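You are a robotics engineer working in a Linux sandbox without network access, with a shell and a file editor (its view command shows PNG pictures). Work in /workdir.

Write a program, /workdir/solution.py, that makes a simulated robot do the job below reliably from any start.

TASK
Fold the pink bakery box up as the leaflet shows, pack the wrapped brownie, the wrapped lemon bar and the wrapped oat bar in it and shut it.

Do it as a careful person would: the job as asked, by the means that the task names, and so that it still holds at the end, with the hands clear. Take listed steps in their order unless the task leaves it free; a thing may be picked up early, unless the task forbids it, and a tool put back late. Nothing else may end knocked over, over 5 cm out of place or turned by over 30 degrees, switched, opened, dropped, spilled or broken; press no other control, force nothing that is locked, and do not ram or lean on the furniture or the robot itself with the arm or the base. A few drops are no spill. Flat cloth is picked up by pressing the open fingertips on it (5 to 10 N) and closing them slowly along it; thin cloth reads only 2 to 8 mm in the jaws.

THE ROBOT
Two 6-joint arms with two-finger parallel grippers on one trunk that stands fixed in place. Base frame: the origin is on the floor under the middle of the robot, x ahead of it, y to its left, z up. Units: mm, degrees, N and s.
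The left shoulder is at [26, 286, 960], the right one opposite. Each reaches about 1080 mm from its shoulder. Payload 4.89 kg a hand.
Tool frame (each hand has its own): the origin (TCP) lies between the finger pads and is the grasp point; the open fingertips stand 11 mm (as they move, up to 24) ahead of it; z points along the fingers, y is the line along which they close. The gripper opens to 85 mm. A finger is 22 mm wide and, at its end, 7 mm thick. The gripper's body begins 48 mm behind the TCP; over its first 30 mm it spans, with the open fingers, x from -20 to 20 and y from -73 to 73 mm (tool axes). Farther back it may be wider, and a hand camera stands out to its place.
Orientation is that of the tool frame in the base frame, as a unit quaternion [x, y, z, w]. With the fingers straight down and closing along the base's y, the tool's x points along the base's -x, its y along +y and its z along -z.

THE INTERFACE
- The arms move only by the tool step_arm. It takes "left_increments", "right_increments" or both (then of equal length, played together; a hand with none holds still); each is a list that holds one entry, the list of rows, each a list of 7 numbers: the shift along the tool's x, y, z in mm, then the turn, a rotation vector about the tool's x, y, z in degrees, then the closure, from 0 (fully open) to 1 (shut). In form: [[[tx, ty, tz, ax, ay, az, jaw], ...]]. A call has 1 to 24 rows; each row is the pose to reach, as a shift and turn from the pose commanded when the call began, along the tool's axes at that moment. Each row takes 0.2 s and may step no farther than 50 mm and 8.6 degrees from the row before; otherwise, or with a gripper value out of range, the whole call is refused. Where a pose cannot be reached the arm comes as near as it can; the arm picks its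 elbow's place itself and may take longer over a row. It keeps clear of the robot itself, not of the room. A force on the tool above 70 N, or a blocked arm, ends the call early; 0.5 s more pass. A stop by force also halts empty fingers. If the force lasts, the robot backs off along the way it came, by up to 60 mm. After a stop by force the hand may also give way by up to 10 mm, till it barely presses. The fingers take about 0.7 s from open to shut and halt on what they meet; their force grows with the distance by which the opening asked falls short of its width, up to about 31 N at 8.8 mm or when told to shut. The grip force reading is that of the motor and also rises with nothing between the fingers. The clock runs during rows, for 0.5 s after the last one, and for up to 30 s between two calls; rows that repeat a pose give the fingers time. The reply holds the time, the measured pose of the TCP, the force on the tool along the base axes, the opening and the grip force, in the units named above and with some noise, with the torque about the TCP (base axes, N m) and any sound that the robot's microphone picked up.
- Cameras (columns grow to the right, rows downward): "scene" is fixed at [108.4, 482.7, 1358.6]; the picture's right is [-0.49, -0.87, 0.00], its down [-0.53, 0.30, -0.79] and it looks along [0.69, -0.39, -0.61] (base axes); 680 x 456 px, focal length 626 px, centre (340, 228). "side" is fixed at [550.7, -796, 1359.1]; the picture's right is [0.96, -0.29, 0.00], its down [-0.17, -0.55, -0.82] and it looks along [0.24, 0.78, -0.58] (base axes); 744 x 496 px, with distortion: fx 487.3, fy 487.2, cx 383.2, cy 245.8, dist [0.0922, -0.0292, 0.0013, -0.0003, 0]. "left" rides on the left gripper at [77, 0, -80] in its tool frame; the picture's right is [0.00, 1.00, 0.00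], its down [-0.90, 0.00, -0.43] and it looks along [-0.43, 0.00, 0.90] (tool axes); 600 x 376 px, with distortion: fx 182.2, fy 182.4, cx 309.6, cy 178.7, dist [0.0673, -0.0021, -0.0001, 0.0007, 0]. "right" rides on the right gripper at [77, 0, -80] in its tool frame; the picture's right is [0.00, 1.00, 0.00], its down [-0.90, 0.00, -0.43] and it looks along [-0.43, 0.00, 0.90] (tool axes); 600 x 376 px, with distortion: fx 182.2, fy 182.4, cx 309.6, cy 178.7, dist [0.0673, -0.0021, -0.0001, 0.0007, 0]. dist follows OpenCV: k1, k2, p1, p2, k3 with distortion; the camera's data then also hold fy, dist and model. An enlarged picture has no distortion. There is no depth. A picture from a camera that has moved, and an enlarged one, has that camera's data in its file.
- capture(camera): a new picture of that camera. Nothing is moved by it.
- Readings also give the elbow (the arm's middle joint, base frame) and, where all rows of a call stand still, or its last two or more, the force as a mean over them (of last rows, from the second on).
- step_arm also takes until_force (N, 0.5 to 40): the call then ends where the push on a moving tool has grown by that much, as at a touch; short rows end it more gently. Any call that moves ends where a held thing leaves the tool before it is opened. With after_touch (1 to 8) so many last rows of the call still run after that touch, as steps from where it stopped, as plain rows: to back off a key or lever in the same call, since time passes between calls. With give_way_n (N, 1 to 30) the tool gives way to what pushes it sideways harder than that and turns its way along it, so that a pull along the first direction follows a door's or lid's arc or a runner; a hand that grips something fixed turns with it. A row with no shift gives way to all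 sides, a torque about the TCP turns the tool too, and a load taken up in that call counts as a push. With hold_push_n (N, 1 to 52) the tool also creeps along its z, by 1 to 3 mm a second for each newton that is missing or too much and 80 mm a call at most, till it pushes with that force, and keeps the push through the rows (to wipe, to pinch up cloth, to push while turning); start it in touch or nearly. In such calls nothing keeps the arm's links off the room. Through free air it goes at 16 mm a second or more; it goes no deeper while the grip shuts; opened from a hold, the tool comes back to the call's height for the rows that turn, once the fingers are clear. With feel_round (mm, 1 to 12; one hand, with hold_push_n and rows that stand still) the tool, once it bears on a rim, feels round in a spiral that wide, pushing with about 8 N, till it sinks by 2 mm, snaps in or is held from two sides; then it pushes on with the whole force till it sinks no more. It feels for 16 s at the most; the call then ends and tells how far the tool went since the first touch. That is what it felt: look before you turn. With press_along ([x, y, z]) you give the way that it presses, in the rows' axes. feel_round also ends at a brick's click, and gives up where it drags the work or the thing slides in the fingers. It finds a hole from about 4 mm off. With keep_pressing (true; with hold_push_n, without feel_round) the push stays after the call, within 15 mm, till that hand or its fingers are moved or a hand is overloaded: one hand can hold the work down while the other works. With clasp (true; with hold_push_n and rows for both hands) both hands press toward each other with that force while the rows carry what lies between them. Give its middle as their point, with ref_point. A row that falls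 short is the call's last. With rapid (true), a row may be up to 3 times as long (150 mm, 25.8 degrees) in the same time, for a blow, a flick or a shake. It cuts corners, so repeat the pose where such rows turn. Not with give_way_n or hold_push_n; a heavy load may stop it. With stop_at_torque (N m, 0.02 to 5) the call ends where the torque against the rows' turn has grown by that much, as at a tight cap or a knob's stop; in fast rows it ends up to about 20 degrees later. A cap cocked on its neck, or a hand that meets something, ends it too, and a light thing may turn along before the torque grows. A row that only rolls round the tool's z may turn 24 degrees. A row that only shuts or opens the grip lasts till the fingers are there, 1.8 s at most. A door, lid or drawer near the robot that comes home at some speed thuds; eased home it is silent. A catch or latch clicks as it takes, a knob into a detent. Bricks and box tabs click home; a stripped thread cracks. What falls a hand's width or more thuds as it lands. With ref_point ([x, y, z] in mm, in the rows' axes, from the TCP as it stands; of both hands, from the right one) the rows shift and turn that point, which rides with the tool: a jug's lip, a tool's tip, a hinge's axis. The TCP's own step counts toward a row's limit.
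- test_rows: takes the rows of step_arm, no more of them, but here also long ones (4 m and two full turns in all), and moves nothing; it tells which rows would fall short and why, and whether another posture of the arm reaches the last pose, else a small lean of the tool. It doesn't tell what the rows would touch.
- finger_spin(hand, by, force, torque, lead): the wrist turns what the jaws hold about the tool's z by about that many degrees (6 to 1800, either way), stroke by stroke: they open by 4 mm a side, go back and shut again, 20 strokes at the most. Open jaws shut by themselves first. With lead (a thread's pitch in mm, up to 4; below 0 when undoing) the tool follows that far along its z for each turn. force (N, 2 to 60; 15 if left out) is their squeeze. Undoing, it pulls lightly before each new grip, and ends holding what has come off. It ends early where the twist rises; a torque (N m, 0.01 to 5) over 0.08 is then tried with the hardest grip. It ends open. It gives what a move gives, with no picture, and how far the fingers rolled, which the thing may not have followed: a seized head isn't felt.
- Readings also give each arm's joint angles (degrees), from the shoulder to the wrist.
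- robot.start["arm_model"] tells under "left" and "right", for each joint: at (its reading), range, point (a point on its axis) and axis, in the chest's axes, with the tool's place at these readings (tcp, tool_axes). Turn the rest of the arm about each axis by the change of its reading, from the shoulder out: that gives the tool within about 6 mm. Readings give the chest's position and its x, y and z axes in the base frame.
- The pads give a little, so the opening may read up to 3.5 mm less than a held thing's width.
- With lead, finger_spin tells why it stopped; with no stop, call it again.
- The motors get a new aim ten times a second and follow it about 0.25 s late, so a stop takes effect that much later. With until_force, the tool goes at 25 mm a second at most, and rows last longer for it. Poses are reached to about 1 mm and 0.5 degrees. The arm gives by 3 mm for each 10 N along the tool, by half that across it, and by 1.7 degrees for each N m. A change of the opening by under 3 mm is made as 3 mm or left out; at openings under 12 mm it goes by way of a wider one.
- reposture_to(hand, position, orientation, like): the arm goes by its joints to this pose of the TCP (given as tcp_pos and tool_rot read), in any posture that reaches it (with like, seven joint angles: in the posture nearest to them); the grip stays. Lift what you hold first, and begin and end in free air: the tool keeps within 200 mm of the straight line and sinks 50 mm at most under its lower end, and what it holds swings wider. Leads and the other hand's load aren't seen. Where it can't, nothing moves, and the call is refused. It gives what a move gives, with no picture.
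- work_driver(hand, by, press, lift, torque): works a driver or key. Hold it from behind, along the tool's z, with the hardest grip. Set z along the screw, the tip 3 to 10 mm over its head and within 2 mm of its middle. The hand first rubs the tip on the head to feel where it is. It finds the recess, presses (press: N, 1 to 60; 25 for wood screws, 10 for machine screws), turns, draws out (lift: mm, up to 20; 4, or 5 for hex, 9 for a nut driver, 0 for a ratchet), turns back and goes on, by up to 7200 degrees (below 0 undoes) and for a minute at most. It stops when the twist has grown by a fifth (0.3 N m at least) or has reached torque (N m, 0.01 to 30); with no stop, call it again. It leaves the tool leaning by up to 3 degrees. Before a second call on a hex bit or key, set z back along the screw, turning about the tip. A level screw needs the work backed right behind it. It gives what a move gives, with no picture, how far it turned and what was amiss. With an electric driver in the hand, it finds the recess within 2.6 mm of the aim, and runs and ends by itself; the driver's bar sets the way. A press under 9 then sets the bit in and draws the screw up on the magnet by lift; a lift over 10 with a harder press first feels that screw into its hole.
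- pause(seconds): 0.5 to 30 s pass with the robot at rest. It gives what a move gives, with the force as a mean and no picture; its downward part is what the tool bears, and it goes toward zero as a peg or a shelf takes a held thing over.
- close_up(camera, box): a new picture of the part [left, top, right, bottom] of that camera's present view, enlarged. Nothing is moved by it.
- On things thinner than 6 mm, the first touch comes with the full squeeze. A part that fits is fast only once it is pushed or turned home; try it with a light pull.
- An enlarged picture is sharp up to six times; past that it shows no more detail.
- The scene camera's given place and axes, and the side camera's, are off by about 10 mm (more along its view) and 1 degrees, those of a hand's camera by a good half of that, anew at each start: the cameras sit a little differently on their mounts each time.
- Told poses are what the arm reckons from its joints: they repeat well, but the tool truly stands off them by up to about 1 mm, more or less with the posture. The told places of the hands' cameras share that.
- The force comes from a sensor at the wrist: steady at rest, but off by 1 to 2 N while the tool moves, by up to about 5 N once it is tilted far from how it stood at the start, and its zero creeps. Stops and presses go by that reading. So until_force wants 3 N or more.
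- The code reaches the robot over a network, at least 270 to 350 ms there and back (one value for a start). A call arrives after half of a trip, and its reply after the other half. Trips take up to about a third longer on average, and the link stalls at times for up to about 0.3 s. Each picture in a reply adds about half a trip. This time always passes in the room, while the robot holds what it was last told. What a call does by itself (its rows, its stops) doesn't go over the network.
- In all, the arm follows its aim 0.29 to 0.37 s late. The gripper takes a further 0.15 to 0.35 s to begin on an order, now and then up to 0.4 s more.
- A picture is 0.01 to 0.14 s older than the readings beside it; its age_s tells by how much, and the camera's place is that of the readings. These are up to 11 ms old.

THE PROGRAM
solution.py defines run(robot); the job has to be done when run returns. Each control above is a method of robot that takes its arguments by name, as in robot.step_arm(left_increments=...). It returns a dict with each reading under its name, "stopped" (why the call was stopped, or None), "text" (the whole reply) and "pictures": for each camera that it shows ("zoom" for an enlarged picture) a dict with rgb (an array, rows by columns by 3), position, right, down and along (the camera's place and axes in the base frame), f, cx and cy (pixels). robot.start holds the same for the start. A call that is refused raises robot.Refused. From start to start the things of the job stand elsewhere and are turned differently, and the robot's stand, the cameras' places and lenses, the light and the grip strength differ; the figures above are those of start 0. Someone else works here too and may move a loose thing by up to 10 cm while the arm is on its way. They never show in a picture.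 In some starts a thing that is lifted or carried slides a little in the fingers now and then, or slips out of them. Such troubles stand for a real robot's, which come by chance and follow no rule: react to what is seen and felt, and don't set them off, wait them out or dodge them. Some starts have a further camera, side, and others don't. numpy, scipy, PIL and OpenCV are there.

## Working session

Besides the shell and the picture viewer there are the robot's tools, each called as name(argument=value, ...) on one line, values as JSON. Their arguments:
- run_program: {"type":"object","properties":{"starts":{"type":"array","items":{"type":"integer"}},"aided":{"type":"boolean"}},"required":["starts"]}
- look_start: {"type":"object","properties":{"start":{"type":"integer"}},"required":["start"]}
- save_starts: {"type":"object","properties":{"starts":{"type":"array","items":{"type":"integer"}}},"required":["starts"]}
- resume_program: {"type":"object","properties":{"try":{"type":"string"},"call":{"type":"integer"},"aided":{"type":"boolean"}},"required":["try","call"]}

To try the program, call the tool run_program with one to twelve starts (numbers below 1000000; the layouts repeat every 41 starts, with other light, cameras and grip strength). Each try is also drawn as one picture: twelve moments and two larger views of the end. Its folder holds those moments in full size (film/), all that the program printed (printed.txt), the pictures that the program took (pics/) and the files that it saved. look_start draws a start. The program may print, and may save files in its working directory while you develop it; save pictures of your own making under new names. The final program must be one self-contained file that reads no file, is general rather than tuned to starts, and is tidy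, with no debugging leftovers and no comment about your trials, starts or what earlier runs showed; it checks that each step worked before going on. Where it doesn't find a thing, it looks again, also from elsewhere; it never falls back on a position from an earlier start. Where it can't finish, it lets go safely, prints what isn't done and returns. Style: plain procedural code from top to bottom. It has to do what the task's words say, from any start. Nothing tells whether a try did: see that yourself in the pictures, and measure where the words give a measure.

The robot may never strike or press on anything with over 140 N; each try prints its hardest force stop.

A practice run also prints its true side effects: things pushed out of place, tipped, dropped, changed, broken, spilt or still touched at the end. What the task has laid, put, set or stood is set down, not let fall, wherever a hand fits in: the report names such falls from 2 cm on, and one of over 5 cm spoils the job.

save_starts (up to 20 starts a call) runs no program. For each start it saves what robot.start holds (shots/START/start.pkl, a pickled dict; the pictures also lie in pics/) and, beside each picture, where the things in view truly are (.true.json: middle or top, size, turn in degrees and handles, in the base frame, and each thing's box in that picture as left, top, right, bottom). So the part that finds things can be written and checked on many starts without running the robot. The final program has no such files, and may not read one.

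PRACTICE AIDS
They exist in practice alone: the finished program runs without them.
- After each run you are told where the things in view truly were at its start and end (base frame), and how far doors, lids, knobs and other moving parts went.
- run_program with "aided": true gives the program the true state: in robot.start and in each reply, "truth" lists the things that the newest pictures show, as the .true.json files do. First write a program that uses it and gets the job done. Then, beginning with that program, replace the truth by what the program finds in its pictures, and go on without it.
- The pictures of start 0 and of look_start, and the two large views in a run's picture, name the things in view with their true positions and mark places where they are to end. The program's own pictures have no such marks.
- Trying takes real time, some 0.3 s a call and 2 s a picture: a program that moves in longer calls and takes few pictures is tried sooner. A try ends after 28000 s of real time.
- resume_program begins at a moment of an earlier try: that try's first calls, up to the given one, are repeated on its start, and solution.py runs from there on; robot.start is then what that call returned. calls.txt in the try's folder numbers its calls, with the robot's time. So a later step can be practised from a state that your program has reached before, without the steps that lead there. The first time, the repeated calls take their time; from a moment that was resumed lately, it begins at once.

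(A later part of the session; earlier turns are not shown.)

run_program(starts=[14,7,3,12], aided=true)

```text
start 14: the program crashed; ended at 18 s after 9 calls; force stops 0; side effects: none; picture: runs/028_start14/film.png
truly, at the start (base frame, mm): pink bakery box middle [758.0, -124.0, 741.0], turned 4.0 degrees; wrapped brownie middle [796.0, -482.0, 749.0], turned -5.0 degrees; pink bakery box inside top [758.0, -122.0, 743.0], turned 4.0 degrees; wrapped lemon bar middle [932.0, -378.0, 749.0], turned 97.0 degrees; wrapped oat bar middle [790.0, 288.0, 749.0], turned 134.0 degrees; pink bakery box left lid wing middle [633.0, 92.0, 741.0], turned to 0.0 degrees (shut 90.0, open 0.0); pink bakery box lid middle [741.0, 97.0, 741.0], turned to 0.0 degrees (shut 90.0, open 0.0); pink bakery box left back ear middle [632.0, -21.0, 741.0], turned to 0.0 degrees (shut 90.0, open 0.0); pink bakery box lid flap middle [733.0, 200.0, 741.0], turned to 0.0 degrees (shut 90.0, open 0.0); pink bakery box back wall middle [749.0, -11.0, 741.0], turned to -0.0 degrees (shut 90.0, open 0.0); pink bakery box left front ear middle [649.0, -245.0, 741.0], turned to -0.0 degrees (shut 90.0, open 0.0); pink bakery box right lid wing middle [848.0, 108.0, 741.0], turned to 0.0 degrees (shut 90.0, open 0.0); pink bakery box inner wall middle [772.0, -296.0, 741.0], turned to -0.0 degrees (shut 90.0, open 0.0); pink bakery box left side middle [640.0, -133.0, 741.0], turned to 0.0 degrees (shut 90.0, open 0.0); pink bakery box wall top middle [769.0, -267.0, 741.0], turned to -0.0 degrees (shut 90.0, open 0.0); pink bakery box right back ear middle [867.0, -3.0, 741.0], turned to 0.0 degrees (shut 90.0, open 0.0)
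truly, at the end (base frame, mm): pink bakery box middle [758.0, -124.0, 741.0], turned 4.0 degrees; wrapped brownie middle [796.0, -482.0, 749.0], turned -5.0 degrees; pink bakery box inside top [758.0, -122.0, 743.0], turned 4.0 degrees; wrapped lemon bar middle [932.0, -378.0, 749.0], turned 97.0 degrees; wrapped oat bar middle [790.0, 288.0, 749.0], turned 134.0 degrees; pink bakery box back wall middle [749.0, -11.0, 741.0], turned to -0.0 degrees (shut 90.0, open 0.0); pink bakery box left side middle [640.0, -133.0, 741.0], turned to 0.0 degrees (shut 90.0, open 0.0); pink bakery box right side middle [876.0, -115.0, 741.0], turned to 0.0 degrees (shut 90.0, open 0.0); pink bakery box front wall middle [767.0, -237.0, 741.0], turned to -0.0 degrees (shut 90.0, open 0.0); pink bakery box left back ear middle [632.0, -21.0, 741.0], turned to 0.0 degrees (shut 90.0, open 0.0); pink bakery box right back ear middle [867.0, -3.0, 741.0], turned to 0.0 degrees (shut 90.0, open 0.0); pink bakery box wall top middle [769.0, -267.0, 741.0], turned to -0.0 degrees (shut 90.0, open 0.0); pink bakery box left front ear middle [649.0, -245.0, 741.0], turned to -0.0 degrees (shut 90.0, open 0.0); pink bakery box right front ear middle [885.0, -227.0, 741.0], turned to -0.0 degrees (shut 90.0, open 0.0); pink bakery box inner wall middle [772.0, -296.0, 741.0], turned to -0.0 degrees (shut 90.0, open 0.0); pink bakery box lid middle [741.0, 97.0, 741.0], turned to 0.0 degrees (shut 90.0, open 0.0)
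truly, parts that move: pink bakery box left lid wing turns from 90 (shut) to 0 (open) degrees: 0 at the start, 0 to 0 on the way, 0 at the end; pink bakery box lid turns from 90 (shut) to 0 (open) degrees: 0 at the start, 0 to 0 on the way, 0 at the end; pink bakery box left back ear turns from 90 (shut) to 0 (open) degrees: 0 at the start, 0 to 0 on the way, 0 at the end; pink bakery box lid flap turns from 90 (shut) to 0 (open) degrees: 0 at the start, 0 to 0 on the way, 0 at the end; pink bakery box back wall turns from 90 (shut) to 0 (open) degrees: -0 at the start, -0 to -0 on the way, -0 at the end; pink bakery box left front ear turns from 90 (shut) to 0 (open) degrees: -0 at the start, -0 to -0 on the way, -0 at the end; pink bakery box right lid wing turns from 90 (shut) to 0 (open) degrees: 0 at the start, 0 to 0 on the way, 0 at the end; pink bakery box inner wall turns from 90 (shut) to 0 (open) degrees: -0 at the start, -0 to -0 on the way, -0 at the end
a pose is out of reach.
Traceback (most recent call last):
  File "solution.py", line 1158, in run
    job()
    ~~~^^
  File "solution.py", line 1143, in job
    find_loose_bars(3, find_blank())
                       ~~~~~~~~~~^^
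  File "solution.py", line 550, in find_blank
    if calibrate(pics):
       ~~~~~~~~~^^^^^^
  File "solution.py", line 601, in calibrate
    travel({hand: view(v, angle * state['mirror'], 250),
    ~~~~~~^^^^^^^^^^^^^^^^^^^^^^^^^^^^^^^^^^^^^^^^^^^^^^
  File "solution.py", line 499, in travel
    move(paths, **pace)
    ~~~~^^^^^^^^^^^^^^^
  File "solution.py", line 1200, in move
    try: return _move(paths,*a,**k)
                ~~~~~^^^^^^^^^^^^^^
  File "solution.py", line 446, in move
    raise Missed('a pose is out of reach')
<run_path>.Missed: a pose is out of reach

During handling of the above exception, another exception occurred:

Traceback (most recent call last):
  File "solution.py", line 1160, in run
    let_go(reason)
    ~~~~~~^^^^^^^^
  File "solution.py", line 800, in let_go
    move({h: [(None, None, max(state[h][2], 48))] * 4 + [shifted(state[h], 60 * Z)[:2] + (None,)]
    ~~~~^^^^^^^^^^^^^^^^^^^^^^^^^^^^^^^^^^^^^^^^^^^^^^^^^^^^^^^^^^^^^^^^^^^^^^^^^^^^^^^^^^^^^^^^^
  File "solution.py", line 1200, in move
    try: return _move(paths,*a,**k)
                ~~~~~^^^^^^^^^^^^^^
  File "solution.py", line 446, in move
    raise Missed('a pose is out of reach')
<run_path>.Missed: a pose is out of reach

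start 7: the program crashed; ended at 10 s after 5 calls; force stops 0; side effects: none; picture: runs/028_start7/film.png
truly, at the start (base frame, mm): pink bakery box middle [785.0, -33.0, 741.0], turned 165.0 degrees; wrapped brownie middle [757.0, -455.0, 749.0], turned 149.0 degrees; pink bakery box inside top [785.0, -34.0, 743.0], turned 165.0 degrees; wrapped lemon bar middle [1036.0, -387.0, 749.0], turned -22.0 degrees; wrapped oat bar middle [858.0, 234.0, 749.0], turned 22.0 degrees; pink bakery box right front ear middle [699.0, 106.0, 741.0], turned to -0.0 degrees (shut 90.0, open 0.0); pink bakery box right side middle [671.0, -3.0, 741.0], turned to -0.0 degrees (shut 90.0, open 0.0); pink bakery box right back ear middle [643.0, -112.0, 741.0], turned to 0.0 degrees (shut 90.0, open 0.0); pink bakery box lid flap middle [704.0, -347.0, 741.0], turned to 0.0 degrees (shut 90.0, open 0.0); pink bakery box front wall middle [814.0, 77.0, 741.0], turned to -0.0 degrees (shut 90.0, open 0.0); pink bakery box right lid wing middle [625.0, -223.0, 741.0], turned to 0.0 degrees (shut 90.0, open 0.0); pink bakery box wall top middle [821.0, 106.0, 741.0], turned to -0.0 degrees (shut 90.0, open 0.0); pink bakery box inner wall middle [828.0, 134.0, 741.0], turned to -0.0 degrees (shut 90.0, open 0.0); pink bakery box lid middle [730.0, -247.0, 741.0], turned to 0.0 degrees (shut 90.0, open 0.0); pink bakery box back wall middle [757.0, -142.0, 741.0], turned to -0.0 degrees (shut 90.0, open 0.0); pink bakery box left lid wing middle [833.0, -277.0, 741.0], turned to 0.0 degrees (shut 90.0, open 0.0)
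truly, at the end (base frame, mm): pink bakery box middle [785.0, -33.0, 741.0], turned 165.0 degrees; wrapped brownie middle [757.0, -455.0, 749.0], turned 149.0 degrees; pink bakery box inside top [785.0, -34.0, 743.0], turned 165.0 degrees; wrapped lemon bar middle [1036.0, -387.0, 749.0], turned -22.0 degrees; wrapped oat bar middle [858.0, 234.0, 749.0], turned 22.0 degrees; pink bakery box back wall middle [757.0, -142.0, 741.0], turned to -0.0 degrees (shut 90.0, open 0.0); pink bakery box right back ear middle [643.0, -112.0, 741.0], turned to 0.0 degrees (shut 90.0, open 0.0); pink bakery box lid middle [730.0, -247.0, 741.0], turned to 0.0 degrees (shut 90.0, open 0.0); pink bakery box left back ear middle [871.0, -171.0, 741.0], turned to 0.0 degrees (shut 90.0, open 0.0); pink bakery box right side middle [671.0, -3.0, 741.0], turned to -0.0 degrees (shut 90.0, open 0.0); pink bakery box right lid wing middle [625.0, -223.0, 741.0], turned to 0.0 degrees (shut 90.0, open 0.0); pink bakery box left side middle [900.0, -62.0, 741.0], turned to -0.0 degrees (shut 90.0, open 0.0); pink bakery box lid flap middle [704.0, -347.0, 741.0], turned to 0.0 degrees (shut 90.0, open 0.0); pink bakery box left lid wing middle [833.0, -277.0, 741.0], turned to 0.0 degrees (shut 90.0, open 0.0); pink bakery box front wall middle [814.0, 77.0, 741.0], turned to -0.0 degrees (shut 90.0, open 0.0); pink bakery box right front ear middle [699.0, 106.0, 741.0], turned to -0.0 degrees (shut 90.0, open 0.0)
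truly, parts that move: pink bakery box right front ear turns from 90 (shut) to 0 (open) degrees: -0 at the start, -0 to -0 on the way, -0 at the end; pink bakery box right side turns from 90 (shut) to 0 (open) degrees: -0 at the start, -0 to -0 on the way, -0 at the end; pink bakery box right back ear turns from 90 (shut) to 0 (open) degrees: 0 at the start, 0 to 0 on the way, 0 at the end; pink bakery box lid flap turns from 90 (shut) to 0 (open) degrees: 0 at the start, 0 to 0 on the way, 0 at the end; pink bakery box front wall turns from 90 (shut) to 0 (open) degrees: -0 at the start, -0 to -0 on the way, -0 at the end; pink bakery box right lid wing turns from 90 (shut) to 0 (open) degrees: 0 at the start, 0 to 0 on the way, 0 at the end; pink bakery box wall top turns from 90 (shut) to 0 (open) degrees: -0 at the start, -0 to -0 on the way, -0 at the end; pink bakery box inner wall turns from 90 (shut) to 0 (open) degrees: -0 at the start, -0 to -0 on the way, -0 at the end
a pose is out of reach.
Traceback (most recent call last):
  File "solution.py", line 1158, in run
    job()
    ~~~^^
  File "solution.py", line 1143, in job
    find_loose_bars(3, find_blank())
                       ~~~~~~~~~~^^
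  File "solution.py", line 550, in find_blank
    if calibrate(pics):
       ~~~~~~~~~^^^^^^
  File "solution.py", line 601, in calibrate
    travel({hand: view(v, angle * state['mirror'], 250),
    ~~~~~~^^^^^^^^^^^^^^^^^^^^^^^^^^^^^^^^^^^^^^^^^^^^^^
  File "solution.py", line 499, in travel
    move(paths, **pace)
    ~~~~^^^^^^^^^^^^^^^
  File "solution.py", line 1200, in move
    try: return _move(paths,*a,**k)
                ~~~~~^^^^^^^^^^^^^^
  File "solution.py", line 446, in move
    raise Missed('a pose is out of reach')
<run_path>.Missed: a pose is out of reach

During handling of the above exception, another exception occurred:

Traceback (most recent call last):
  File "solution.py", line 1160, in run
    let_go(reason)
    ~~~~~~^^^^^^^^
  File "solution.py", line 800, in let_go
    move({h: [(None, None, max(state[h][2], 48))] * 4 + [shifted(state[h], 60 * Z)[:2] + (None,)]
    ~~~~^^^^^^^^^^^^^^^^^^^^^^^^^^^^^^^^^^^^^^^^^^^^^^^^^^^^^^^^^^^^^^^^^^^^^^^^^^^^^^^^^^^^^^^^^
  File "solution.py", line 1200, in move
    try: return _move(paths,*a,**k)
                ~~~~~^^^^^^^^^^^^^^
  File "solution.py", line 446, in move
    raise Missed('a pose is out of reach')
<run_path>.Missed: a pose is out of reach

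start 3: the program ran to its end; ended at 926 s after 323 calls; force stops 0; side effects: bar brownie broken; picture: runs/028_start3/film.png
truly, at the start (base frame, mm): pink bakery box middle [743.0, -79.0, 741.0], turned 12.0 degrees; wrapped brownie middle [747.0, -396.0, 749.0], turned -3.0 degrees; pink bakery box inside top [743.0, -78.0, 743.0], turned 12.0 degrees; wrapped lemon bar middle [904.0, -330.0, 749.0], turned -84.0 degrees; wrapped oat bar middle [813.0, 405.0, 749.0], turned -46.0 degrees; pink bakery box left lid wing middle [591.0, 118.0, 741.0], turned to 0.0 degrees (shut 90.0, open 0.0); pink bakery box left back ear middle [605.0, 6.0, 741.0], turned to 0.0 degrees (shut 90.0, open 0.0); pink bakery box lid middle [697.0, 137.0, 741.0], turned to 0.0 degrees (shut 90.0, open 0.0); pink bakery box lid flap middle [676.0, 238.0, 741.0], turned to 0.0 degrees (shut 90.0, open 0.0); pink bakery box back wall middle [720.0, 32.0, 741.0], turned to -0.0 degrees (shut 90.0, open 0.0); pink bakery box inner wall middle [779.0, -248.0, 741.0], turned to -0.0 degrees (shut 90.0, open 0.0); pink bakery box left front ear middle [651.0, -214.0, 741.0], turned to -0.0 degrees (shut 90.0, open 0.0); pink bakery box wall top middle [773.0, -219.0, 741.0], turned to -0.0 degrees (shut 90.0, open 0.0); pink bakery box right lid wing middle [802.0, 163.0, 741.0], turned to 0.0 degrees (shut 90.0, open 0.0); pink bakery box left side middle [628.0, -104.0, 741.0], turned to 0.0 degrees (shut 90.0, open 0.0); pink bakery box front wall middle [767.0, -190.0, 741.0], turned to -0.0 degrees (shut 90.0, open 0.0)
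truly, at the end (base frame, mm): pink bakery box middle [719.0, -108.0, 741.0], turned 1.0 degrees; pink bakery box inside top [719.0, -106.0, 743.0], turned 1.0 degrees; wrapped lemon bar middle [659.0, -112.0, 752.0], turned 92.0 degrees; wrapped oat bar middle [721.0, -106.0, 752.0], turned -89.0 degrees; pink bakery box lid middle [719.0, -100.0, 798.0], turned to 89.8 degrees (shut 90.0, open 0.0); pink bakery box back wall middle [718.0, -20.0, 768.0], turned to 87.4 degrees (shut 90.0, open 0.0); pink bakery box right lid wing middle [802.0, -103.0, 778.0], turned to 101.1 degrees (shut 90.0, open 0.0); pink bakery box right back ear middle [780.0, -23.0, 768.0], turned to 89.4 degrees (shut 90.0, open 0.0); pink bakery box wall top middle [721.0, -191.0, 795.0], turned to 80.8 degrees (shut 90.0, open 0.0); pink bakery box left back ear middle [655.0, -25.0, 768.0], turned to 89.4 degrees (shut 90.0, open 0.0); pink bakery box right side middle [811.0, -105.0, 768.0], turned to 89.2 degrees (shut 90.0, open 0.0); pink bakery box left lid wing middle [634.0, -106.0, 778.0], turned to 94.4 degrees (shut 90.0, open 0.0); pink bakery box lid flap middle [721.0, -183.0, 780.0], turned to 89.4 degrees (shut 90.0, open 0.0); pink bakery box left side middle [628.0, -110.0, 768.0], turned to 89.2 degrees (shut 90.0, open 0.0); pink bakery box inner wall middle [721.0, -187.0, 769.0], turned to 98.4 degrees (shut 90.0, open 0.0); pink bakery box front wall middle [721.0, -194.0, 768.0], turned to 89.5 degrees (shut 90.0, open 0.0)
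truly, parts that move: pink bakery box left lid wing turns from 90 (shut) to 0 (open) degrees: 0 at the start, 0 to 158.5 on the way, 94.4 at the end; pink bakery box left back ear turns from 90 (shut) to 0 (open) degrees: 0 at the start, -0.6 to 149.4 on the way, 89.4 at the end; pink bakery box lid turns from 90 (shut) to 0 (open) degrees: 0 at the start, -0.7 to 89.9 on the way, 89.8 at the end; pink bakery box lid flap turns from 90 (shut) to 0 (open) degrees: 0 at the start, 0 to 103.5 on the way, 89.4 at the end; pink bakery box back wall turns from 90 (shut) to 0 (open) degrees: -0 at the start, -1.5 to 90.5 on the way, 87.4 at the end; pink bakery box inner wall turns from 90 (shut) to 0 (open) degrees: -0 at the start, -0.9 to 122 on the way, 98.4 at the end; pink bakery box left front ear turns from 90 (shut) to 0 (open) degrees: -0 at the start, -0.7 to 143.3 on the way, 89.6 at the end; pink bakery box wall top turns from 90 (shut) to 0 (open) degrees: -0 at the start, -0 to 80.9 on the way, 80.8 at the end
a move was stopped (stopped in row 8 (right hand): the held thing left the tool; the commanded pose is now the measured one).

start 12: the program crashed; ended at 18 s after 9 calls; force stops 0; side effects: none; picture: runs/028_start12/film.png
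truly, at the start (base frame, mm): pink bakery box middle [778.0, -126.0, 741.0], turned 17.0 degrees; wrapped brownie middle [710.0, -490.0, 749.0], turned -121.0 degrees; pink bakery box inside top [778.0, -125.0, 743.0], turned 17.0 degrees; wrapped lemon bar middle [963.0, -353.0, 749.0], turned -37.0 degrees; wrapped oat bar middle [694.0, 325.0, 749.0], turned -61.0 degrees; pink bakery box left lid wing middle [609.0, 57.0, 741.0], turned to 0.0 degrees (shut 90.0, open 0.0); pink bakery box lid flap middle [682.0, 184.0, 741.0], turned to 0.0 degrees (shut 90.0, open 0.0); pink bakery box lid middle [713.0, 85.0, 741.0], turned to 0.0 degrees (shut 90.0, open 0.0); pink bakery box left back ear middle [632.0, -54.0, 741.0], turned to 0.0 degrees (shut 90.0, open 0.0); pink bakery box left front ear middle [699.0, -269.0, 741.0], turned to -0.0 degrees (shut 90.0, open 0.0); pink bakery box back wall middle [745.0, -18.0, 741.0], turned to -0.0 degrees (shut 90.0, open 0.0); pink bakery box right lid wing middle [815.0, 120.0, 741.0], turned to 0.0 degrees (shut 90.0, open 0.0); pink bakery box inner wall middle [830.0, -291.0, 741.0], turned to -0.0 degrees (shut 90.0, open 0.0); pink bakery box wall top middle [821.0, -263.0, 741.0], turned to -0.0 degrees (shut 90.0, open 0.0); pink bakery box front wall middle [812.0, -234.0, 741.0], turned to -0.0 degrees (shut 90.0, open 0.0)
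truly, at the end (base frame, mm): pink bakery box middle [778.0, -126.0, 741.0], turned 17.0 degrees; wrapped brownie middle [710.0, -490.0, 749.0], turned -121.0 degrees; pink bakery box inside top [778.0, -125.0, 743.0], turned 17.0 degrees; wrapped lemon bar middle [963.0, -353.0, 749.0], turned -37.0 degrees; wrapped oat bar middle [694.0, 325.0, 749.0], turned -61.0 degrees; pink bakery box back wall middle [745.0, -18.0, 741.0], turned to -0.0 degrees (shut 90.0, open 0.0); pink bakery box left side middle [666.0, -161.0, 741.0], turned to 0.0 degrees (shut 90.0, open 0.0); pink bakery box front wall middle [812.0, -234.0, 741.0], turned to -0.0 degrees (shut 90.0, open 0.0); pink bakery box right side middle [891.0, -91.0, 741.0], turned to 0.0 degrees (shut 90.0, open 0.0); pink bakery box left back ear middle [632.0, -54.0, 741.0], turned to 0.0 degrees (shut 90.0, open 0.0); pink bakery box right back ear middle [858.0, 16.0, 741.0], turned to 0.0 degrees (shut 90.0, open 0.0); pink bakery box wall top middle [821.0, -263.0, 741.0], turned to -0.0 degrees (shut 90.0, open 0.0); pink bakery box left front ear middle [699.0, -269.0, 741.0], turned to -0.0 degrees (shut 90.0, open 0.0); pink bakery box right front ear middle [925.0, -199.0, 741.0], turned to -0.0 degrees (shut 90.0, open 0.0); pink bakery box inner wall middle [830.0, -291.0, 741.0], turned to -0.0 degrees (shut 90.0, open 0.0); pink bakery box lid middle [713.0, 85.0, 741.0], turned to 0.0 degrees (shut 90.0, open 0.0)
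truly, parts that move: pink bakery box left lid wing turns from 90 (shut) to 0 (open) degrees: 0 at the start, 0 to 0 on the way, 0 at the end; pink bakery box lid flap turns from 90 (shut) to 0 (open) degrees: 0 at the start, 0 to 0 on the way, 0 at the end; pink bakery box lid turns from 90 (shut) to 0 (open) degrees: 0 at the start, 0 to 0 on the way, 0 at the end; pink bakery box left back ear turns from 90 (shut) to 0 (open) degrees: 0 at the start, 0 to 0 on the way, 0 at the end; pink bakery box left front ear turns from 90 (shut) to 0 (open) degrees: -0 at the start, -0 to -0 on the way, -0 at the end; pink bakery box back wall turns from 90 (shut) to 0 (open) degrees: -0 at the start, -0 to -0 on the way, -0 at the end; pink bakery box right lid wing turns from 90 (shut) to 0 (open) degrees: 0 at the start, 0 to 0 on the way, 0 at the end; pink bakery box inner wall turns from 90 (shut) to 0 (open) degrees: -0 at the start, -0 to -0 on the way, -0 at the end
a pose is out of reach.
Traceback (most recent call last):
  File "solution.py", line 1158, in run
    job()
    ~~~^^
  File "solution.py", line 1143, in job
    find_loose_bars(3, find_blank())
                       ~~~~~~~~~~^^
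  File "solution.py", line 550, in find_blank
    if calibrate(pics):
       ~~~~~~~~~^^^^^^
  File "solution.py", line 601, in calibrate
    travel({hand: view(v, angle * state['mirror'], 250),
    ~~~~~~^^^^^^^^^^^^^^^^^^^^^^^^^^^^^^^^^^^^^^^^^^^^^^
  File "solution.py", line 499, in travel
    move(paths, **pace)
    ~~~~^^^^^^^^^^^^^^^
  File "solution.py", line 1200, in move
    try: return _move(paths,*a,**k)
                ~~~~~^^^^^^^^^^^^^^
  File "solution.py", line 446, in move
    raise Missed('a pose is out of reach')
<run_path>.Missed: a pose is out of reach

During handling of the above exception, another exception occurred:

Traceback (most recent call last):
  File "solution.py", line 1160, in run
    let_go(reason)
    ~~~~~~^^^^^^^^
  File "solution.py", line 800, in let_go
    move({h: [(None, None, max(state[h][2], 48))] * 4 + [shifted(state[h], 60 * Z)[:2] + (None,)]
    ~~~~^^^^^^^^^^^^^^^^^^^^^^^^^^^^^^^^^^^^^^^^^^^^^^^^^^^^^^^^^^^^^^^^^^^^^^^^^^^^^^^^^^^^^^^^^
  File "solution.py", line 1200, in move
    try: return _move(paths,*a,**k)
                ~~~~~^^^^^^^^^^^^^^
  File "solution.py", line 446, in move
    raise Missed('a pose is out of reach')
<run_path>.Missed: a pose is out of reach
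```

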